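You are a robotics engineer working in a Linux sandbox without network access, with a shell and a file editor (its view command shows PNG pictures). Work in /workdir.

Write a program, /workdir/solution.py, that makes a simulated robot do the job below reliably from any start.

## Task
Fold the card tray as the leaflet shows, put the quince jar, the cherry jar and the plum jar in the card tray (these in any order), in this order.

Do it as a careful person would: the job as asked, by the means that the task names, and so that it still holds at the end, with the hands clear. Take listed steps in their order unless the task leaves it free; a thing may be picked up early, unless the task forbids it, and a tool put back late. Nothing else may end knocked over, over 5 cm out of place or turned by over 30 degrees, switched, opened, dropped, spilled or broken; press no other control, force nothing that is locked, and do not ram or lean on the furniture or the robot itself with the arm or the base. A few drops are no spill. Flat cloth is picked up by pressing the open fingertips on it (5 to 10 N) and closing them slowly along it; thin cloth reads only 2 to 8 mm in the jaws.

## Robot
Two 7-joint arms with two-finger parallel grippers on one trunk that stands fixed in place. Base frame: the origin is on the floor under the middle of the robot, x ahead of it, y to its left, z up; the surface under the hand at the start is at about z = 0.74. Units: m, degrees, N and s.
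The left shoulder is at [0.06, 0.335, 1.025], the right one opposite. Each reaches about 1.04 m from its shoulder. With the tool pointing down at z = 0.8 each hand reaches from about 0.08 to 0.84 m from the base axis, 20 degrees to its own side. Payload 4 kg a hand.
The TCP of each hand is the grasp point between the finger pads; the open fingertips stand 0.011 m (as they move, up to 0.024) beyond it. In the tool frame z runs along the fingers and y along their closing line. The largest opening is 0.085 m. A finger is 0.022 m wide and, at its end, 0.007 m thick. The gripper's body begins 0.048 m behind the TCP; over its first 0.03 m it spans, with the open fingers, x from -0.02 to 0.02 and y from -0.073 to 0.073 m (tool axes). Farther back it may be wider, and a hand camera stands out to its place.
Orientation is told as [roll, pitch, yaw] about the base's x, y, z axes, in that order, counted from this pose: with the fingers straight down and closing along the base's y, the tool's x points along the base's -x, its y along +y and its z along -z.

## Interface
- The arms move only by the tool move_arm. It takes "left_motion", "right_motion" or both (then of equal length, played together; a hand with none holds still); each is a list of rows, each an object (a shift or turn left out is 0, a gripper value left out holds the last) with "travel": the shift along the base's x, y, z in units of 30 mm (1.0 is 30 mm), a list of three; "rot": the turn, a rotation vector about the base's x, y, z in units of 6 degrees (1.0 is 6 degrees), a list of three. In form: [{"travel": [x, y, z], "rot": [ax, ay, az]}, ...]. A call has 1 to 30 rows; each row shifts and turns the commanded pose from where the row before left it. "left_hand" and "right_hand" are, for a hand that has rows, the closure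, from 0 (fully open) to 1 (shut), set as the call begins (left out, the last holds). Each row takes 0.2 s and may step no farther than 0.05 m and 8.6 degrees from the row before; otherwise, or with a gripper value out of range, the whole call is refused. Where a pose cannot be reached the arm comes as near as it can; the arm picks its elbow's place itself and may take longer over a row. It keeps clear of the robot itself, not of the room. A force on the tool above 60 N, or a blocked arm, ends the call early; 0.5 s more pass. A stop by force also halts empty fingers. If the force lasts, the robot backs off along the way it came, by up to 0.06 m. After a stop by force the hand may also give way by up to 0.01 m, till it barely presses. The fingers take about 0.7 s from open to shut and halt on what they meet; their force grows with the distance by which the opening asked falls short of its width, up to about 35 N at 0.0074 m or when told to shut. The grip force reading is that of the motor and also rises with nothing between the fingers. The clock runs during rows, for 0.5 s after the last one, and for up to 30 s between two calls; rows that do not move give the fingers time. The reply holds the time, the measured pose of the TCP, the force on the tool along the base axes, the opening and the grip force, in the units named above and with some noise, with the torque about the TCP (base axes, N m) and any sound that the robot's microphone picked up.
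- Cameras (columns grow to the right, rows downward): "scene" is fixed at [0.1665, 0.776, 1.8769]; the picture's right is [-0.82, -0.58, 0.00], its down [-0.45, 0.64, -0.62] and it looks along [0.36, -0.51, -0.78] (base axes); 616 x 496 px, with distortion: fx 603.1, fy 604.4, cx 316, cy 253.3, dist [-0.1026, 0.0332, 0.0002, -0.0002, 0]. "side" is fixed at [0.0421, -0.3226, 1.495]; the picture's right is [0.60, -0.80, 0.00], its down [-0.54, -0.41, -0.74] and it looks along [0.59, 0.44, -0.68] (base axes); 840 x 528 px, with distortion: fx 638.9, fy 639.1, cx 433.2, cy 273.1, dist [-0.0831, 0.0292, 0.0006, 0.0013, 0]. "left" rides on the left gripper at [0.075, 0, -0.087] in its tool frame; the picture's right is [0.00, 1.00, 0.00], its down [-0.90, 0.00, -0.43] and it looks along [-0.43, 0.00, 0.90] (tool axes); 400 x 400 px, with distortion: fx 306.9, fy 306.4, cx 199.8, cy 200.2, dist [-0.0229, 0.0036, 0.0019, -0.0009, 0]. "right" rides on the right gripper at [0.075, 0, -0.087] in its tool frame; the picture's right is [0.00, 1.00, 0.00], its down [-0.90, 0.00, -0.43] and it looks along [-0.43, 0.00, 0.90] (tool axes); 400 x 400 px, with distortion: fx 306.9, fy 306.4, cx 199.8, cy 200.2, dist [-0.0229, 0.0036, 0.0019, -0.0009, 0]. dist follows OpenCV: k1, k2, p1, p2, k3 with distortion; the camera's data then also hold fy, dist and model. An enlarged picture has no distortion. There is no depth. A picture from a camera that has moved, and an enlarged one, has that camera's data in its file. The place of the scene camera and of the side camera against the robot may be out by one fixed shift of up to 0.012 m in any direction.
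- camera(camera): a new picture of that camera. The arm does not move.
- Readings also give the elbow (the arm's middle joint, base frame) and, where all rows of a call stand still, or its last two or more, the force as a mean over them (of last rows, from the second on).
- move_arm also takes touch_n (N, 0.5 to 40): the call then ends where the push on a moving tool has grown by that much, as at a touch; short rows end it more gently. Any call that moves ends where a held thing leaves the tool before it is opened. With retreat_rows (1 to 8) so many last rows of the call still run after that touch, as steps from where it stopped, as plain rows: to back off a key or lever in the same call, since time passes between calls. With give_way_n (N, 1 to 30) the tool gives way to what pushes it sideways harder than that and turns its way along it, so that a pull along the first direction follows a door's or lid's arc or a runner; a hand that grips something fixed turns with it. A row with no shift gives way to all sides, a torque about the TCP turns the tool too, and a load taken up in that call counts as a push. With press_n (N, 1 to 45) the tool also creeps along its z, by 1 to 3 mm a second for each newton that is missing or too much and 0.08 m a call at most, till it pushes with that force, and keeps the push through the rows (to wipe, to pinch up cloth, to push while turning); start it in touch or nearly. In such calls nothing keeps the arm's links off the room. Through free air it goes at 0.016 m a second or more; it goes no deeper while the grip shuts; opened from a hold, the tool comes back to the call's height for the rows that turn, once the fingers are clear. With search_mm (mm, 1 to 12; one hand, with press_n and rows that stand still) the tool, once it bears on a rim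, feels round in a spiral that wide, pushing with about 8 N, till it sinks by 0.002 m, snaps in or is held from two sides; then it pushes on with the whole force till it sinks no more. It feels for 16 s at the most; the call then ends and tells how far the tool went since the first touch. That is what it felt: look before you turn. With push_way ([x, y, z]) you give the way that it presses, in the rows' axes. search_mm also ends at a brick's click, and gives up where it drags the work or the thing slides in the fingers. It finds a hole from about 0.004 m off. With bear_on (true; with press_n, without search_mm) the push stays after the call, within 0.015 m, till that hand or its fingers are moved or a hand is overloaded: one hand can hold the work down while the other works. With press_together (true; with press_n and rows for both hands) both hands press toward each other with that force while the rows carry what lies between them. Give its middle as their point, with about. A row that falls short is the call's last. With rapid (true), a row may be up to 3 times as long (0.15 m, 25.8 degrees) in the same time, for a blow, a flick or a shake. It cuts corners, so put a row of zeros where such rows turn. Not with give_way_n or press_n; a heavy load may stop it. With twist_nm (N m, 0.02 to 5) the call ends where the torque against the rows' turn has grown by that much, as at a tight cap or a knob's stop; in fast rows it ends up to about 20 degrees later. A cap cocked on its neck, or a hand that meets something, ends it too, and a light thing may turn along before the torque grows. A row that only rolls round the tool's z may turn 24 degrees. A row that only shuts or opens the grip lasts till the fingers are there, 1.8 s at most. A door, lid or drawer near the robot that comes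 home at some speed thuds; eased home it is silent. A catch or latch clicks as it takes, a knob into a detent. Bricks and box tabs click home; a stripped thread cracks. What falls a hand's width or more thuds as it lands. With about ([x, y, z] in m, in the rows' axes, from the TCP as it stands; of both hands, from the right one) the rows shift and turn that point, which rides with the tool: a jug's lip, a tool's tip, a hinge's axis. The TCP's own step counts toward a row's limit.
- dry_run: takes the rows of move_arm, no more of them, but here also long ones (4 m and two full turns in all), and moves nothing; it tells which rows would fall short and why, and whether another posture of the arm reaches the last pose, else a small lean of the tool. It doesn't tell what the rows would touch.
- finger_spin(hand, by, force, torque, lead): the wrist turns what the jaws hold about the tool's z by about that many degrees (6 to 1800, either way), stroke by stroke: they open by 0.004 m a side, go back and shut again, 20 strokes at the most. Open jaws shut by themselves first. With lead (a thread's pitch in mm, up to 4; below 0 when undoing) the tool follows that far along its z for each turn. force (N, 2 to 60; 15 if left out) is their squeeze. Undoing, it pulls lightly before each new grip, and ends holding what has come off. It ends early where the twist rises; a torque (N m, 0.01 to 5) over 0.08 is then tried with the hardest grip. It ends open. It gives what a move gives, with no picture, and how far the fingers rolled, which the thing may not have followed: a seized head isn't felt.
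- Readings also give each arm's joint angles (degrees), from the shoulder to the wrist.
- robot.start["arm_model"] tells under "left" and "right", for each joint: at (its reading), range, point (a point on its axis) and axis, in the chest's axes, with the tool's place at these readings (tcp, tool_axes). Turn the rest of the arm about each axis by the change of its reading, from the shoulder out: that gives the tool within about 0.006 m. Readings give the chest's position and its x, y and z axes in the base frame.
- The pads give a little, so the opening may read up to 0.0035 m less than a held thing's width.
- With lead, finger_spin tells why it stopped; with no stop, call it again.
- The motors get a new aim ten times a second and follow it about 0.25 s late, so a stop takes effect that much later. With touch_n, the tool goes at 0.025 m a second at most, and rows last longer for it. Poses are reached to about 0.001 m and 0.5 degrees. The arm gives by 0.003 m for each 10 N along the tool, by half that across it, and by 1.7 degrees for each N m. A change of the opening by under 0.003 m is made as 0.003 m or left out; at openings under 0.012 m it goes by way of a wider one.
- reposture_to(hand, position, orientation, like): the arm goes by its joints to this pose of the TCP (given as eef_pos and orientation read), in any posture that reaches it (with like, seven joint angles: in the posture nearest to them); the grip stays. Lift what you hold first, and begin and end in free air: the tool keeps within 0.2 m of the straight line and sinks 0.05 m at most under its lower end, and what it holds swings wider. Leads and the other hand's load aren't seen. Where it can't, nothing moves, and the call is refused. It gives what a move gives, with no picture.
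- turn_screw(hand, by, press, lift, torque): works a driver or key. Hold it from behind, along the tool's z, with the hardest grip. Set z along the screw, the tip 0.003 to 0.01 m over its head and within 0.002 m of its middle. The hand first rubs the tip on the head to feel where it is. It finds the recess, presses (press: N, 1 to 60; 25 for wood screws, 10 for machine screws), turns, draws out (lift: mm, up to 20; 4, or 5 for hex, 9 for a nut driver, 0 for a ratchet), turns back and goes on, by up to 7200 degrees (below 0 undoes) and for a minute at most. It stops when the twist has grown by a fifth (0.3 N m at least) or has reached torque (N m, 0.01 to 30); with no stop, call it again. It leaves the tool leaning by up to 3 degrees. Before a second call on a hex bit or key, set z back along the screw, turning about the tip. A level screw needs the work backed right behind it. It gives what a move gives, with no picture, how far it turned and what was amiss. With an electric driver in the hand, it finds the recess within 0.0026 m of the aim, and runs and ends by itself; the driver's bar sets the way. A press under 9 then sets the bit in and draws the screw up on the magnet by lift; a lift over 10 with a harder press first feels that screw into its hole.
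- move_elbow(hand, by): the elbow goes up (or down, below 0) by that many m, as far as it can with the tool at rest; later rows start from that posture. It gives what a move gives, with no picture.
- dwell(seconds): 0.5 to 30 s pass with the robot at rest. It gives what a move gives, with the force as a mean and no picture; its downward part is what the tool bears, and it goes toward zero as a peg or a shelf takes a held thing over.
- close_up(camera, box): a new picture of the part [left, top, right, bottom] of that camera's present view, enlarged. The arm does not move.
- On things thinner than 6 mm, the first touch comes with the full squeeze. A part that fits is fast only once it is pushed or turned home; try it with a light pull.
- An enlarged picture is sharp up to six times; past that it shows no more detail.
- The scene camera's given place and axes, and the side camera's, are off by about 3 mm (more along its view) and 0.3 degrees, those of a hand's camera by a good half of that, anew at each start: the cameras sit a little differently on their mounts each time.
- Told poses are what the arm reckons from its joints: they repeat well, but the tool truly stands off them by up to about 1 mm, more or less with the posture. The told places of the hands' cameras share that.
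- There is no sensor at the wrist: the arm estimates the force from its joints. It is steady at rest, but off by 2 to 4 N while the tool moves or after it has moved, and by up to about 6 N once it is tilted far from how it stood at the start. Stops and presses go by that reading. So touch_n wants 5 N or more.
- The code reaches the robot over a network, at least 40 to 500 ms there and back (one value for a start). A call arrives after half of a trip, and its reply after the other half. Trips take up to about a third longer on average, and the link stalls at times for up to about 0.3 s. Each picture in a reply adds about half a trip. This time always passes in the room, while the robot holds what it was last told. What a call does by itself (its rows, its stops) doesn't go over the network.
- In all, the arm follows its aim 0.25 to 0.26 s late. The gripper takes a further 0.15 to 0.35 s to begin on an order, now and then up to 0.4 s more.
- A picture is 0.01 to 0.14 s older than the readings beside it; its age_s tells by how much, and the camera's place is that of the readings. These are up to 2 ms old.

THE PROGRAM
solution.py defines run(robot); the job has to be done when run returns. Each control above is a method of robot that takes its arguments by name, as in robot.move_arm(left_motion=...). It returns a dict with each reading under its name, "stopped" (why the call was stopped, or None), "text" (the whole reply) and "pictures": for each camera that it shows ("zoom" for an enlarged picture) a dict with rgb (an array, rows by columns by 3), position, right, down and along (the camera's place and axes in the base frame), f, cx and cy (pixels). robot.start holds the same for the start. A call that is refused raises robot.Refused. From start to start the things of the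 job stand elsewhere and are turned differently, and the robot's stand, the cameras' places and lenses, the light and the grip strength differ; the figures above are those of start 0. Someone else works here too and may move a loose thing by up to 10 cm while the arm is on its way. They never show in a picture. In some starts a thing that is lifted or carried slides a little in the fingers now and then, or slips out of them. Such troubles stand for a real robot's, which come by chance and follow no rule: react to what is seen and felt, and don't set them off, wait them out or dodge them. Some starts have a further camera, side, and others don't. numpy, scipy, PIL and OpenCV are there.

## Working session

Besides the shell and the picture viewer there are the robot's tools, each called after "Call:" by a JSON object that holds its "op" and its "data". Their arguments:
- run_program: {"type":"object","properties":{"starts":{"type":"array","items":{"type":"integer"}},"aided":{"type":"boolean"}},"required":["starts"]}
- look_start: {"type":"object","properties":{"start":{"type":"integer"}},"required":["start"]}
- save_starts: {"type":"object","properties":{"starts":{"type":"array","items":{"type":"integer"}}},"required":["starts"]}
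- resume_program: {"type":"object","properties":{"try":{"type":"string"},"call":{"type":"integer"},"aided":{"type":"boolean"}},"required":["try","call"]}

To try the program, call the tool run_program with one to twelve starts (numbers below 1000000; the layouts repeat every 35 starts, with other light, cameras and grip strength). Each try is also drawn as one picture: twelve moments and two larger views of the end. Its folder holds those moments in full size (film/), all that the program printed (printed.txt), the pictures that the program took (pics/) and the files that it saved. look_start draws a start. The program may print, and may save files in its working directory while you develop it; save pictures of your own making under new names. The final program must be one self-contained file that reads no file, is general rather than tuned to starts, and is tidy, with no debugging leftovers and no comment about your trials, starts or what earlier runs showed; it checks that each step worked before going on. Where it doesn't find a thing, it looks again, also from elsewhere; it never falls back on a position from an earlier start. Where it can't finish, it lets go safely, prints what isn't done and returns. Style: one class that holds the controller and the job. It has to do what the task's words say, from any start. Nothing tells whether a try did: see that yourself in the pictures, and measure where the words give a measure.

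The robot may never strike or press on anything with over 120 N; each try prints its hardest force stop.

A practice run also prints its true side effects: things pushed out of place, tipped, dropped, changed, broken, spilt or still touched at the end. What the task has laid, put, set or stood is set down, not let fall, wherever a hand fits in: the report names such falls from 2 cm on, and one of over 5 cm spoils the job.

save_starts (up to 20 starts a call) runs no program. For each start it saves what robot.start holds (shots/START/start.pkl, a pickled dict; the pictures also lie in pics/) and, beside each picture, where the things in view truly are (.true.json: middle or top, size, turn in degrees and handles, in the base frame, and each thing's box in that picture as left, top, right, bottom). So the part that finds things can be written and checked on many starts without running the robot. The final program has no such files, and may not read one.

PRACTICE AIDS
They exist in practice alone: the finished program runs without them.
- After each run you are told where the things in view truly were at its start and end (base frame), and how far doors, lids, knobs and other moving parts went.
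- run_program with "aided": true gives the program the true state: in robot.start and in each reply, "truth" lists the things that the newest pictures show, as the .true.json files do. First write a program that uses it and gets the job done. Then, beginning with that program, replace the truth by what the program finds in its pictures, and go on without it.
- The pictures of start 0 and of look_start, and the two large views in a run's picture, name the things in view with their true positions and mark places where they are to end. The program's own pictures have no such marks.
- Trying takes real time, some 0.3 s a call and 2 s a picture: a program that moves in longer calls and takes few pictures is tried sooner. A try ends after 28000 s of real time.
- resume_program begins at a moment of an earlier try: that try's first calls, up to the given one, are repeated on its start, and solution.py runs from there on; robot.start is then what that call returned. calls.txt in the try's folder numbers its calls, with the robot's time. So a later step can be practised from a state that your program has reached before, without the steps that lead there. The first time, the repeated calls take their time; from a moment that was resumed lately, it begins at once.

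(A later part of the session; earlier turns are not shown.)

```bash
cd /workdir; cat src/50_jars.py; cat dev/t49.py dev/t49b.py dev/res.sh dev/build.sh dev/full.py; cat rl
```

```text
    # ------------------------------------------------------------------ jars

    def spare_reach(self, hand, tcp, rotation):
        """How much farther the arm could stretch in this pose."""
        shoulder = (np.array(self.robot.start["arm_model"][hand]["point"][1]) + self.reply["chest position"]) * 1000
        wrist = tcp - rotation[:, 2] * (WRIST_TO_TIP - self.finger_length(0))
        return WRIST_REACH - np.linalg.norm(wrist + TABLE_TOP - shoulder, axis=-1)

    def gap_at(self, places, name, side_of):
        """How far these places are from the other jars and from the locked tray's walls.

        Behind a wall, as seen from the place side_of, the gap counts as negative.
        """
        gaps = self.outside(places) * np.sign(self.outside(side_of)) if self.locked else np.full(places.shape[:-1], np.inf)
        for other, there in self.jars.items():
            if other != name:
                gaps = np.minimum(gaps, np.linalg.norm(places - there, axis=-1) - JAR_RADIUS - 15 * (other in self.fallen))
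        return gaps

    def grasp_margin(self, hand, name, tcp, rotation, width=FULL_OPEN):
        """The least room, to things around and to the end of the arm's reach, for taking a jar so."""
        outline = tcp + HAND_OUTLINE @ rotation.T
        low = outline[outline[:, 2] < JAR_HEIGHT + 10, :2]
        return min(self.room_at(outline).min() - 10, self.gap_at(low, name, tcp[:2]).min() - 5 + (FULL_OPEN - width) / 2,
                   self.spare_reach(hand, tcp, rotation), self.spare_reach(hand, tcp - 100 * rotation[:, 2], rotation))

    def choose_grasp(self, hand, name, height=GRIP_HEIGHT, yaws=(60, 90, 30, 10, 120, 150)):
        """The tool's turn for taking a jar: upright if that fits, else leaning toward the robot."""
        tcp, choices = np.r_[self.jars[name], height], []
        for lean in (0, 12, 24, 34):
            for yaw in yaws:
                rotation = turn("z", SIDE[hand] * yaw) @ turn("y", -lean if yaw <= 90 else lean) @ TOOL_DOWN
                choices.append((min(self.grasp_margin(hand, name, tcp, rotation), 10) - 0.05 * lean, rotation))
        return max(choices, key=lambda choice: choice[0])[1]

    def hand_for(self, place):
        return "left" if place[1] > self.state["y"] / 2 else "right"

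    def in_the_way(self, places, margin=0.0):
        """Whether jars at these places would hinder the sliding or the folding of the blank."""
        start, goal = self.frame(), self.frame() if self.blank_placed() else self.work_frame()
        across, along = np.moveaxis(abs(self.in_frame(places, goal)) - margin, -1, 0)
        hinders = ((across < 68) & (along < 405)) | ((across < 200) & (along < 275))
        for frame in np.linspace(start, goal, 12):
            hinders |= self.on_blank(places, frame, JAR_RADIUS + 8 + margin)
            for hand in SIDE:
                hinders |= np.linalg.norm(places - self.notch(hand, frame), axis=-1) < 95 + margin
        return hinders

    def parking_place(self, hand, name):
        """The nearest free and handy place on the table that this jar can go to in a straight line."""
        start, places = self.jars[name], MAP[::4, ::4].reshape(-1, 2)
        tcps = np.c_[places, np.full(len(places), GRIP_HEIGHT + 100)]
        good = (ndimage.binary_erosion(self.bare, np.ones((45, 45)))[::4, ::4].ravel() & ~self.in_the_way(places, 25)
                & (self.room_at(places) > 85) & (self.spare_reach(hand, tcps, TOOL_DOWN) > 15)
                & (SIDE[hand] * (places[:, 1] - self.state["y"]) > 0))
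        places = places[good]
        if not len(places):
            raise RuntimeError(f"there is no free place for the {name} jar")
        ways = start + (places - start) * np.linspace(0, 1, 25)[:, None, None]
        costs = np.linalg.norm(places - start, axis=1) + 150 * self.blocked(name, ways)
        costs += 20 * np.maximum(min(self.room_at(start), 75) - self.room_at(ways).min(0), 0)
        costs += 1000 * (self.gap_at(places, name, places) < 78)
        return places[np.argmin(costs)]

    def blocked(self, name, ways):
        """Whether a jar has to be lifted over something on these ways from its place."""
        gaps = self.gap_at(ways, name, self.jars[name])
        return gaps.min(0) < np.minimum(gaps[0] - 3, 65)

    def near_jar(self, hand, name):
        """Lower the open hand round a jar by stages, looking at each; False if the jar has moved."""
        rotation = self.choose_grasp(hand, name)

        def above(distance):
            return np.r_[self.jars[name], GRIP_HEIGHT] - distance * rotation[:, 2], rotation

        self.rise(hand, height=130)
        cramped = self.grasp_margin(hand, name, above(0)[0], rotation) < 0
        self.go(hand, above(120), above(90), width=FULL_OPEN, pause=1)
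        self.settle(hand)
        expected = self.jars[name]
        if name not in self.note_jars([self.snap(hand)]):
            raise RuntimeError(f"the {name} jar is not where it was")
        if np.linalg.norm(self.jars[name] - expected) > 15:
            return False
        self.go(hand, above(75), above(50), width=NARROW_OPEN if cramped else FULL_OPEN)
        if not self.lid_at(hand, self.jars[name]):
            return False
        if self.go(hand, above(0), step=10, touch=12):
            raise RuntimeError(f"the fingers met something on their way to the {name} jar")
        return self.lid_at(hand, self.jars[name])

    def take_jar(self, hand, name):
        for _ in range(5):
            if self.hand_for(self.jars[name]) != hand:
                raise RuntimeError(f"the {name} jar has been moved over to the other hand's side")
            if self.near_jar(hand, name):
                break
        else:
            raise RuntimeError(f"the {name} jar does not stay in one place")
        self.grip(hand, name, 2 * JAR_RADIUS)

    def grip(self, hand, name, width):
        self.go(hand, width=0, pause=5)
        if abs(self.opening(hand) - width) > 6:
            raise RuntimeError(f"the fingers have not closed on the {name} jar")
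        self.carrying, self.taken_from = hand, self.aim[hand]
        self.loaded_jars.discard(name)

    def carry(self, hand, *waypoints, **options):
        touched = self.go(hand, *waypoints, **{"step": 20, **options})
        if self.opening(hand) < 2 * JAR_RADIUS - 10:
            raise RuntimeError("the jar has slipped out of the fingers")
        return touched

    def set_down(self, hand, height):
        """Lower the jar till it bears, as it should at this height; a touch above that has to be felt twice."""
        position, rotation = self.aim[hand]
        felt = np.inf
        for _ in range(4):
            self.carry(hand, (np.r_[position[:2], height - 8], rotation), step=4, touch=10)
            felt, last = self.pose(hand)[0][2] - height, felt
            if felt < 3 or abs(felt - last) < 3:
                break
        if felt > 30:
            raise RuntimeError("the jar met something on its way down")

    def let_go(self, hand, width=FULL_OPEN):
        self.carrying = None
        self.go(hand, width=width, pause=4)
        position, rotation = self.aim[hand]
        self.go(hand, (position - 60 * rotation[:, 2], rotation), step=12)
        self.rise(hand)

    def put_back(self, hand):
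        """Return the jar in hand to where it was taken from."""
        (position, rotation), (tcp, grasp) = self.aim[hand], self.taken_from
        height = GRIP_HEIGHT + JAR_HEIGHT + 25
        self.carry(hand, (np.r_[position[:2], height], rotation), (np.r_[tcp[:2], height], grasp))
        self.set_down(hand, tcp[2])
        self.let_go(hand)

    def shift_jar(self, hand, name, place, spin=0.0):
        """Carry the jar in hand to this place on the table, no higher than need be, and leave it there."""
        tcp, rotation = self.aim[hand]
        lift = JAR_HEIGHT + 20 if self.blocked(name, np.linspace(self.jars[name], place, 25)) else 22
        self.carry(hand, (tcp + [0, 0, lift], rotation), (np.r_[place, tcp[2] + lift], turn("z", spin) @ rotation))
        self.set_down(hand, tcp[2])
        self.let_go(hand)
        self.jars[name] = place

    def park_jar(self, name):
        """Stand a jar aside, where it is out of the way and easy to take again."""
        hand = self.hand_for(self.jars[name])
        if hand in self.holds or OTHER[hand] not in self.holds:
            self.stand_by(OTHER[hand])
        self.take_jar(hand, name)
        self.shift_jar(hand, name, self.parking_place(hand, name))
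        if name not in self.note_jars([self.snap(hand)]):
            raise RuntimeError(f"the {name} jar does not stand where it was put")

    def study_fallen(self, hand, name):
        """Look at a lying jar from right above to note its middle; returns the bearing of its lid."""
        rotation = turn("z", SIDE[hand] * 135) @ TOOL_DOWN
        self.rise(hand)
        for _ in range(4):
            expected = self.jars[name]
            self.go(hand, (np.r_[expected, 160] - 45 * rotation[:, 0], rotation), width=FULL_OPEN, pause=1)
            view = self.snap(hand)
            if name in self.note_jars([view]):
                raise RuntimeError(f"the {name} jar is standing after all")
            score, heading, self.jars[name] = self.match_fallen(view, expected)
            if score > 0.75 and np.linalg.norm(self.jars[name] - expected) < 10:
                return heading
        raise RuntimeError(f"it is not clear how the {name} jar lies")

    def take_fallen(self, hand, name, tcp, rotation, size=2 * JAR_RADIUS, width=FULL_OPEN):
        def above(distance):
            return tcp - distance * rotation[:, 2], rotation

        self.go(hand, above(150), above(75), width=width)
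        self.settle(hand)
        self.go(hand, above(0), step=8, touch=20)
        if np.linalg.norm(self.pose(hand)[0] - tcp) > 18:
            raise RuntimeError(f"the fingers met something on their way to the {name} jar")
        self.grip(hand, name, size)

    def lay_clear(self, hand, name):
        """Take a lying jar by its sides or its ends, and lay it where it can be swung upright.

        The grasp with more room comes first; if that has failed, the other one.
        """
        place, heading = self.swinging_place(hand, name), self.study_fallen(hand, name)
        grasps = []
        for quarter, size, height, widths in ((0, 2 * JAR_RADIUS, JAR_RADIUS + 4, (FULL_OPEN, NARROW_OPEN)),
                                              (90, JAR_HEIGHT, JAR_RADIUS + 14, (FULL_OPEN,))):
            yaw = (SIDE[hand] * heading + quarter + 8) % 180 - 8
            rotation, choices = self.choose_grasp(hand, name, height, [yaw]), []
            for width in widths:
                for shift in np.linspace(-1, 1, 5) * ((width - size) / 2 - 3):
                    tcp = np.r_[self.jars[name], height] + shift * rotation[:, 1]
                    merit = min(self.grasp_margin(hand, name, tcp, rotation, width), 8) + 0.1 * (width - size - abs(shift))
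                    choices.append((merit, (tcp, rotation, size, width), SIDE[hand] * (90 - quarter - yaw)))
            grasps.append(max(choices, key=lambda choice: choice[0]))
        _, grasp, spin = sorted(grasps, key=lambda choice: -choice[0])[self.tries[name] % 2]
        self.tries[name] += 1
        self.take_fallen(hand, name, *grasp)
        self.shift_jar(hand, name, place, spin)

    def swinging_place(self, hand, name):
        """A place beyond the tray's end with room for the hand to lean far to the left and to the right."""
        places = np.array([(self.table_edge + across, self.state["y"] + SIDE[hand] * along)
                           for across in range(60, 300, 10) for along in (310, 350, 390)])
        strips = places[:, None] + [(x, y) for x in (-60, 0, 60) for y in range(-160, 161, 40)]
        margins = np.minimum(self.gap_at(strips, name, strips) - 15, self.room_at(strips) - 15).min(1)
        for lean in (-45, 45):
            spare = self.spare_reach(hand, np.c_[places, np.full(len(places), 70)], turn("x", lean) @ TOOL_DOWN)
            margins = np.minimum(margins, np.minimum(spare - 25, 350 - spare))
        if margins.max() < 0:
            raise RuntimeError(f"there is no room to stand the {name} jar up")
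        return places[np.argmax(np.minimum(margins, 25) - 0.02 * np.linalg.norm(places - self.jars[name], axis=1))]

    def stand_up(self, name):
        """Lay a fallen jar clear, take it leaning toward its lid, and swing the hand as far the other way."""
        hand = self.hand_for(self.jars[name])
        self.stand_by(OTHER[hand])
        self.lay_clear(hand, name)
        heading = self.study_fallen(hand, name)
        axes = turn("z", heading)
        upright = turn("z", SIDE[hand] * (SIDE[hand] * heading % 180)) @ TOOL_DOWN
        before, after = (axes @ turn("y", lean) @ axes.T @ upright for lean in (45, -45))
        tcp = np.r_[self.jars[name], JAR_RADIUS + 3] + axes[:, 0] * (GRIP_HEIGHT - JAR_HEIGHT / 2 - 4)
        self.take_fallen(hand, name, tcp, before)
        self.carry(hand, (tcp + [0, 0, 38], before), (tcp + [0, 0, 38], after))
        self.set_down(hand, GRIP_HEIGHT - 4)
        self.let_go(hand)
        self.go(hand, self.upright(hand, *tcp[:2], 170, 90))
        if name not in self.note_jars([self.snap(hand)]):
            raise RuntimeError(f"the {name} jar does not stand where it was put")

    def outside(self, places):
        """How far these places lie outside the folded tray's walls; negative within them."""
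        return (abs(self.in_frame(places, self.frame())) - [WALL_CREASE, 118]).max(-1)

    def in_tray(self, name):
        """Whether this jar has been set down in the tray, and was last seen standing there."""
        return name in self.loaded_jars - self.fallen and self.outside(self.jars[name]) < 8 - JAR_RADIUS

    def free_berth(self, name):
        """How far along the tray this jar goes: the jars keep the order in which they stand."""
        alongs = {other: self.in_frame(place, self.frame())[1] for other, place in self.jars.items()}
        berths = [-JAR_PITCH, 0.0, JAR_PITCH]
        for other in filter(self.in_tray, self.jars):
            berths.remove(min(berths, key=lambda berth: abs(berth - alongs[other])))
        waiting = sorted((other for other in self.jars if not self.in_tray(other)), key=alongs.get)
        return berths[waiting.index(name)]

    def load_jar(self, name):
        """Lift a jar over the wall and set it down on the tray's floor.

        A jar that has fallen into the tray, or that only a leaning hand can take, is first stood aside.
        """
        hand = self.hand_for(self.jars[name])
        if self.outside(self.jars[name]) < 0 or self.choose_grasp(hand, name)[2, 2] > -0.99:
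            return self.park_jar(name)
        self.stand_by(OTHER[hand])
        berth = self.free_berth(name)

        def over_berth(height):
            return self.tool(hand, 0, SIDE[hand] * berth, GRIP_HEIGHT + height - self.finger_length(0), yaw=90)

        self.take_jar(hand, name)
        tcp, rotation = self.aim[hand]
        lift = JAR_HEIGHT + 22
        self.carry(hand, (tcp + [0, 0, lift], rotation), over_berth(lift))
        self.set_down(hand, GRIP_HEIGHT + CARD)
        self.let_go(hand, 72)
        self.loaded_jars.add(name)
        self.jars[name] = over_berth(0)[0][:2]
        if name not in self.note_jars([self.snap(hand)]) | self.look(hand):
            raise RuntimeError(f"the {name} jar does not stand where it was put")

def run(robot):
    j=resumed(robot); j.settle('left')
    j.aim['right']=j.pushing('right',j.tool('right',0,121,59,yaw=90,width=50),down=24,width=50)
    j.state['y']+=DY
    j.attempt('roll',j.roll_end,'left')
def run(robot):
    j=resumed(robot); j.settle('left'); hand='left'
    j.aim['right']=j.pushing('right',j.tool('right',0,121,59,yaw=90,width=50),down=24,width=50)
    shapes = [{("outer", hand): outer, ("top", hand): top, ("inner", hand): inner} for outer, top, inner in ROLLED_SHAPES]
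    j.attempt('look',j.look,hand,{("outer", hand): (40, 90)},shapes)
    j.attempt('set',j.set_top_crease,hand); j.attempt('roll',j.roll_end,hand)
#!/bin/bash
# res.sh RUN CALL [wrapper] -> solution.py resuming from the state saved at that STEP
cd /workdir; dev/build.sh ${3:-resume.py}; D=$(ls -d runs/$1*|head -1)
python3 - "$D" "$2" <<'P'
import sys,pickle,base64,zlib
f=open(sys.argv[1]+'/state.pkl','rb')
while True:
    n,st,d=pickle.load(f)
    if n==int(sys.argv[2]): break
print('resume at',n,st)
open('solution.py','a').write(f"\nimport base64,zlib\nSAVED=pickle.loads(zlib.decompress(base64.b64decode({base64.b64encode(zlib.compress(pickle.dumps((n,d)))) !r})))\n")
P
#!/bin/bash
# build.sh [wrapper.py]  -> solution.py
cd /workdir; cat src/[0-9]*.py > solution.py
[ -n "$1" ] && cat dev/wrap.py dev/$1 >> solution.py
python3 -m py_compile solution.py
def run(robot):
    DevJob(robot).run()
#!/bin/bash
D=$(ls -d /workdir/runs/*/ | tail -1); echo $D
sed -E 's/NW=[^L]*LNE=[0-9?]* LFE=[0-9?]* RNE=[0-9?]* RFE=[0-9?]*//; s/ +/ /g; s/ R\([^)]*\) F\([^)]*\) w5[0-9]//' $D/log.txt | cut -c1-${W:-150} | sed -n "${1:-1,\$}p"
```

```bash
cd /workdir; cat dev/wrap.py; ls runs | tail -40; D=$(ls -d runs/073*); cut -c1-260 $D/log.txt | head -60
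```

```text
# ======================= practice wrapper
import pickle, time, sys
np.set_printoptions(precision=1, suppress=True, linewidth=250)
def log(*a):
    with open('log.txt','a') as f: print(*a,file=f)
ORDER=[('wall',-1),('wall',1),('ear','left',-1),('ear','left',1),('ear','right',-1),('ear','right',1),('outer','left'),('top','left'),('inner','left'),('outer','right'),('top','right'),('inner','right')]
ABB=dict(zip(ORDER,'NW FW LNE LFE RNE RFE LO LT LI RO RT RI'.split()))
class Spy:
    def __init__(s,robot,job): s._r=robot; s._j=job; s.start=robot.start; s.Refused=robot.Refused; s.n=0
    def __getattr__(s,k):
        f=getattr(s._r,k)
        def g(**a):
            r=f(**a); s.n+=1; s._j.note(r)
            if k=='camera': s._j.shots.append((a['camera'],dict(r['pictures'][a['camera']])))
            return r
        return g
class DevJob(TrayJob):
    def __init__(s,robot):
        s.doing=''; s.T={}; s.fresh=set(); s.shots=[]; s.t0=time.time()
        TrayJob.__init__(s,Spy(robot,s)); s.note(robot.start)
    def note(s,r):
        t=r.get('truth')
        if t:
            if isinstance(t,dict): t=t['things']
            for x in t:
                o=s.T.get(x['name'])
                if o and (x['name'].endswith('jar') or x['name']=='card tray') and not s.carrying and 'slide' not in s.doing and np.linalg.norm(np.subtract(o['centre'],x['centre'])[:2])>0.02: log('MOVED',s.robot.n,x['name'],o['centre'],x['centre'],o['yaw'],x['yaw'])
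            s.fresh={x['name'] for x in t}; s.T.update({x['name']:x for x in t})
    def truth(s):
        T=s.T
        if 'card tray' not in T: return {}
        t=T['card tray']; flip=t['yaw']>0
        o={'x':t['centre'][0]*1000,'y':t['centre'][1]*1000,'yaw':t['yaw']%180-90,'z':t['centre'][2]*1000-740,'tilt':t['tilt']}
        W={-1:'back' if flip else 'front',1:'front' if flip else 'back'}; H={h:OTHER[h] if flip else h for h in SIDE}
        for k in ORDER:
            n='card tray '+(f'{W[k[1]]} wall' if k[0]=='wall' else f'{H[k[1]]} {W[k[2]]} ear' if k[0]=='ear' else H[k[1]]+{'outer':' outer wall','top':' wall top','inner':' inner wall'}[k[0]])
            if n in T: o[k]=T[n]['now']; o['fresh',k]=n in s.fresh
        for j in JARS:
            if j+' jar' in T: o[j]=np.array(T[j+' jar']['centre'])*1000-TABLE_TOP; o['tilt',j]=T[j+' jar']['tilt']
        return o
    def tline(s):
        t=s.truth()
        if not t: return ''
        return ' '.join((f"{ABB[k]}={t[k]:.1f}" if s.doing in('roll_end','set_top_crease') and k[0] in('outer','top','inner') else f"{ABB[k]}={t[k]:.0f}")+('' if t['fresh',k] else '?') for k in ORDER if k in t and abs(t[k])>1)+f" |{t['x']-s.state['x']:.0f},{t['y']-s.state['y']:.0f},{t['z']:.0f} a{t['yaw']-s.state['yaw']:.0f}"+(f" t{t['tilt']}" if t['tilt'] else '')+''.join(f" {j[0]}z{t[j][2]-36:.0f}t{t['tilt',j]}" for j in JARS if j in t and (t[j][2]>42 or t['tilt',j]))
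    def send(s,routes,widths,touch):
        f=sys._getframe(1)
        while f.f_code.co_name in('send','move','go','carry','follow'): f=f.f_back
        s.doing=f.f_code.co_name
        try: return TrayJob.send(s,routes,widths,touch)
        finally:
            r=s.reply; F=turn('z',s.state['yaw']); o=f"[{s.robot.n}] {f.f_code.co_name} "
            for h in routes:
                tip=(s.fingertip(h)-[s.state['x'],s.state['y'],0])@F
                o+=f"{h[0].upper()}({tip[0]:.0f},{tip[1]:.1f},{tip[2]:.1f}) F({','.join('%.0f'%x for x in s.force(h)@F)}) "+(f"w{s.opening(h):.0f} " if s.opening(h)>1.5 else '')
            extra=[l for l in r['text'].split('\n') if not l.startswith(('left_','right_','time_s','chest','left joints','right joints','stopped in'))]
            log(o,s.tline(),(r['stopped'] or '').split(';')[0].replace('the force on the tool changed by as much as was asked','touch').replace('the held thing left the tool','LEFT').replace('stopped in ',''),*extra)
    def fit_tray(s,views,changed=None,guesses=({},)):
        before=dict(s.state); t=time.time(); ok=TrayJob.fit_tray(s,views,changed,guesses); T=s.truth()
        with open('fits.pkl','ab') as f: pickle.dump((s.robot.n,s.shots[-len(views):],{**before,'JARS':dict(s.jars)},changed,T,dict(s.state)),f)
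        o=f"FIT {ok} mis{s.misfit([s.without_jars(v) for v in views]):.4f} {time.time()-t:.1f}s {s.frame()} "
        if T: o+=f"err({s.state['x']-T['x']:.1f},{s.state['y']-T['y']:.1f},{s.state['yaw']-T['yaw']:.1f}) "
        log(o+' '.join(f"{ABB[k]}={s.state[k]:.0f}"+(f"/{T[k]:.0f}" if k in T and abs(T[k]-s.state[k])>2.5 else '') for k in ORDER if abs(s.state[k])>1 or abs(T.get(k,0))>2.5))
        return ok
    def spot_jar(s,name,views):
        p=TrayJob.spot_jar(s,name,views); T=s.truth()
        if p is not None and name in T and np.linalg.norm(p-T[name][:2])>(4 if len(views)==1 else 10): log('JARERR',len(views),name,p,T[name])
        return p
    def next_step(s):
        st=TrayJob.next_step(s); T=s.truth()
        with open('state.pkl','ab') as f: pickle.dump((s.robot.n,st and st[0],{k:v for k,v in s.__dict__.items() if k in KEEP}),f)
        log('STEP',s.robot.n,f"t={s.reply['time_s']:.0f}/{time.time()-s.t0:.0f}",st and st[0],'edge',s.table_edge,' '.join(f"{j[0]}{p}".replace('. ',' ') for j,p in s.jars.items()),*[f'{j} TILT {T["tilt",j]}' for j in JARS if T.get(('tilt',j))])
        return st
    def attempt(s,words,method,*a,**k):
        try: method(*a,**k)
        except (RuntimeError,s.robot.Refused) as e:
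            log('FAIL',s.robot.n,words,e); print('Could not',words,e); return False
        return True
    def calibrate(s):
        TrayJob.calibrate(s); T=s.truth()
        log('CAL',*[np.round([s.state['mount',h,i]*(10 if i>2 else 1) for i in range(6)],1) for h in SIDE],T and (round(s.state['x']-T['x'],1),round(s.state['y']-T['y'],1)))
KEEP='fallen loaded_jars tries held_at taken_from clicks aim holds table_colour state jars locked lost calibrated table_edge clearance bare carrying T'.split()
def resumed(robot):
    j=DevJob(robot); n,d=SAVED
    j.__dict__.update(d); j.note(robot.start); j.robot.n=n
    return j
054_start1
054_start3
054_start6
054_start7
054_start8
054_start9
055_start1
055_start3
055_start6
056_start13
056_start21
056_start8
057_start1
058_start1
059_start1
060_start3
061_start3
062_start3
063_start3
064_start10
064_start11
064_start12
064_start13
064_start8
064_start9
065_start37
065_start42
065_start49
065_start50
065_start51
065_start52
066_start49
066_start52
067_start49
068_start49
069_start49
070_start49
071_start49
072_start49
073_start49
[243] look L(1,140.0,219.3) F(1,1,-0)  NW=92 FW=92 LNE=88 LFE=88 RNE=88 RFE=88 LT=47 LI=65 RO=46 RT=1 RI=26 |-1,0,2 a-0 
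[245] look L(-70,180.9,269.9) F(1,-0,-0)  NW=92 FW=92 LNE=88 LFE=88 RNE=88 RFE=88 LT=47 LI=65 RO=46 RT=1 RI=26 |-1,0,2 a-0 
FIT True mis0.0003 0.6s [518.3  74.3   2.8] err(1.3,2.3,0.8) NW=91 FW=94 LNE=89 LFE=89 RNE=87 RFE=87 LO=55 LT=44/47 LI=67 RO=50/46 RI=26
[247] set_top_crease L(1,199.5,32.1) F(0,-0,0)  NW=92 FW=92? LNE=88 LFE=88 RNE=88 RFE=88 LO=50.9 LT=47.1 LI=65.0 RO=45.7 RT=1.3 RI=26.3 |-1,-2,2 a-1 
[248] set_top_crease L(1,128.0,55.9) F(1,2,1)  NW=92 FW=92? LNE=90 LFE=90 RNE=88 RFE=88 LO=86.3 LT=45.1 LI=65.0 RO=45.7 RT=1.3 RI=26.3 |-1,-3,2 a-1 
[249] set_top_crease L(0,121.6,67.8) F(0,3,-2)  NW=92 FW=92? LNE=90 LFE=90 RNE=89 RFE=89 LO=89.2 LT=44.0 LI=65.0 RO=45.7 RT=1.3 RI=26.3 |-1,-3,7 a-1 t3 
[250] set_top_crease L(0,120.7,66.2) F(1,5,-1)  NW=92 FW=92? LNE=90 LFE=90 RNE=90 RFE=90 LO=90.4 LT=43.7 LI=65.0 RO=45.7 RT=1.3 RI=26.3 |-1,-3,7 a-1 t2 
[251] set_top_crease L(-2,120.1,61.6) F(0,5,0)  NW=92 FW=92? LNE=90 LFE=90 RNE=92 RFE=91 LO=90.4 LT=43.8 LI=64.9 RO=45.7 RT=1.3 RI=26.3 |-2,-6,4 a-1 t1 
[252] set_top_crease L(-2,120.6,59.2) F(1,5,3)  NW=92 FW=92? LNE=90 LFE=90 RNE=93 RFE=92 LO=90.4 LT=45.4 LI=63.6 RO=45.7 RT=1.3 RI=26.3 |-2,-9,1 a-1 
[253] set_top_crease L(-2,122.0,61.3) F(-1,9,11)  NW=92 FW=92? LNE=90 LFE=90 RNE=93 RFE=92 LO=90.4 LT=53.1 LI=56.8 RO=45.7 RT=1.3 RI=26.3 |-2,-9,1 a-1 
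[254] set_top_crease L(-2,122.4,63.0) F(-1,11,23)  NW=91 FW=92? LNE=90 LFE=90 RNE=93 RFE=92 LO=90.4 LT=64.4 LI=50.0 RO=45.7 RT=1.3 RI=26.3 |-2,-9,1 a-1 
[255] set_top_crease L(-0,196.1,111.0) F(-0,0,-2)  NW=92 FW=92 LNE=88 LFE=90? RNE=95 RFE=94 LO=51.1 LT=47.1 LI=54.7 RO=45.7 RT=1.3 RI=26.3 |-1,-12,1 a-1 
[256] rise L(0,195.1,150.5) F(-1,2,-1)  NW=92 FW=92 LNE=88 LFE=90? RNE=95 RFE=94 LO=51 LT=47 LI=55 RO=46 RT=1 RI=26 |-1,-12,1 a-1 
[257] look L(-1,138.9,220.4) F(-1,1,-1)  NW=92 FW=92 LNE=88? LFE=90 RNE=95 RFE=94 LO=51 LT=47 LI=55 RO=46 RT=1 RI=26 |-1,-12,1 a-1 
[259] look L(-71,179.3,270.6) F(1,0,-1)  NW=92 FW=92 LNE=88 LFE=90 RNE=95 RFE=94 LO=51 LT=47 LI=55 RO=46 RT=1 RI=26 |-1,-12,1 a-1 
FIT True mis0.0000 5.8s [517.9  65.    3. ] err(0.9,3.0,1.0) NW=91 FW=93 LNE=94/88 LFE=85/90 RNE=87/95 RFE=87/94 LO=56/51 LT=40/47 LI=59/55 RO=50/46 RI=26
[261] roll_end L(0,181.6,108.0) F(-0,2,-1) w54  NW=92 FW=92? LNE=88 LFE=90 RNE=95 RFE=94 LO=51.0 LT=47.1 LI=54.7 RO=45.7 RT=1.3 RI=26.3 |-1,-3,1 a-1 
[262] roll_end L(1,96.7,45.8) F(-1,3,1) w55  NW=92? FW=92 LNE=90 LFE=90 RNE=95 RFE=94 LO=87.5 LT=47.6 LI=71.6 RO=45.7 RT=1.3 RI=26.3 |-2,-3,1 a-1 
[263] roll_end L(1,98.4,29.5) F(0,1,1) w50  NW=92? FW=91 LNE=90 LFE=90 RNE=95 RFE=94 LO=88.9 LT=55.6 LI=78.7 RO=45.7 RT=1.3 RI=26.3 |-2,-3,1 a-1 
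[264] roll_end L(1,102.0,22.0) F(0,-0,0) w45  NW=92? FW=91 LNE=90 LFE=90 RNE=95 RFE=94 LO=88.6 LT=59.5 LI=84.6 RO=45.7 RT=1.3 RI=26.3 |-2,-3,1 a-1 
[265] roll_end L(0,105.4,14.9) F(1,-1,1) w38  NW=92? FW=91 LNE=90 LFE=90 RNE=95 RFE=94 LO=88.7 LT=63.5 LI=89.6 RO=45.7 RT=1.3 RI=26.3 |-2,-3,1 a-1 
[266] roll_end L(1,111.9,9.1) F(0,-0,-0) w30  NW=92? FW=91 LNE=90 LFE=90 RNE=95 RFE=94 LO=88.9 LT=65.7 LI=99.0 RO=45.7 RT=1.3 RI=26.3 |-2,-3,1 a-1 
[267] roll_end L(0,115.2,7.7) F(-0,-1,-1) w24  NW=91 FW=91? LNE=90 LFE=90 RNE=95 RFE=94 LO=89.4 LT=66.2 LI=104.4 RO=45.7 RT=1.3 RI=26.3 |-2,-3,1 a-1 
[268] roll_end L(0,117.1,8.7) F(-1,-2,-2) w20  NW=91 FW=91? LNE=90 LFE=90 RNE=95 RFE=94 LO=89.7 LT=67.5 LI=107.4 RO=45.7 RT=1.3 RI=26.3 |-2,-3,1 a-1 
[269] roll_end L(0,119.6,8.4) F(-1,-2,-2) w15  NW=91 FW=91? LNE=90 LFE=90 RNE=95 RFE=94 LO=90.0 LT=68.7 LI=110.9 RO=45.7 RT=1.3 RI=26.3 |-2,-3,2 a-1 
[270] roll_end L(-0,120.4,8.4) F(-1,-3,-2) w12  NW=91 FW=91? LNE=90 LFE=90 RNE=94 RFE=93 LO=90.0 LT=68.7 LI=111.2 RO=45.7 RT=1.3 RI=26.2 |-2,-1,2 a-1 
[271] roll_end L(1,121.5,9.8) F(-1,-3,1) w11  NW=91 FW=91? LNE=90 LFE=90 RNE=91 RFE=90 LO=90.0 LT=68.7 LI=111.3 RO=45.7 RT=1.3 RI=26.2 |-1,1,2 a-1 
[272] roll_end L(1,122.3,8.9) F(-1,1,-1) w14  NW=91 FW=91? LNE=90 LFE=90 RNE=90 RFE=89 LO=90.0 LT=68.3 LI=110.4 RO=45.7 RT=1.3 RI=26.2 |-2,1,2 a-1 
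[273] roll_end L(0,118.7,8.8) F(1,1,0) w26  NW=91? FW=91 LNE=90 LFE=90 RNE=90 RFE=89 LO=89.2 LT=68.1 LI=100.7 RO=45.7 RT=1.3 RI=26.2 |-2,1,1 a-1 
[274] roll_end L(0,111.4,12.4) F(-0,1,-1) w50  NW=91? FW=91 LNE=90 LFE=90 RNE=90 RFE=89 LO=87.4 LT=63.2 LI=85.7 RO=45.7 RT=1.3 RI=26.2 |-2,1,1 a-1 
[275] roll_end L(1,107.7,15.8) F(-0,3,-0) w67  NW=91? FW=92 LNE=89 LFE=89 RNE=90 RFE=89 LO=76.5 LT=47.6 LI=66.9 RO=45.7 RT=1.3 RI=26.2 |-2,1,1 a-1 
[276] roll_end L(1,101.8,22.2) F(-1,2,-0) w83  NW=91? FW=92 LNE=89 LFE=89 RNE=90 RFE=89 LO=72.3 LT=47.2 LI=66.2 RO=45.7 RT=1.3 RI=26.2 |-2,1,2 a-1 
[277] roll_end L(0,102.3,150.3) F(-0,2,-1) w83  NW=92 FW=92 LNE=88 LFE=89 RNE=89 RFE=88 LO=72.3? LT=47.0 LI=66.1 RO=45.7 RT=1.3 RI=26.2 |-2,1,1 a-1 
[278] rise L(0,102.1,162.1) F(-0,0,-1) w83  NW=92 FW=92 LNE=88 LFE=89 RNE=89 RFE=88 LO=72? LT=47 LI=66 RO=46 RT=1 RI=26 |-2,1,1 a-1 
[279] look L(0,140.1,219.3) F(-1,0,-2)  NW=92 FW=92 LNE=88 LFE=89 RNE=89 RFE=88 LO=72? LT=47 LI=66 RO=46 RT=1 RI=26 |-2,1,1 a-1 
[281] look L(-71,180.5,269.6) F(1,1,-0)  NW=92 FW=92 LNE=88 LFE=89 RNE=89 RFE=88 LO=72? LT=47 LI=66 RO=46 RT=1 RI=26 |-2,1,1 a-1 
FIT True mis0.0002 0.7s [517.4  67.6   3.1] err(1.4,1.6,1.1) NW=91 FW=94 LNE=93/88 LFE=85/89 RNE=87 RFE=87 LO=54/72 LT=48 LI=66 RO=50/46 RI=26
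```

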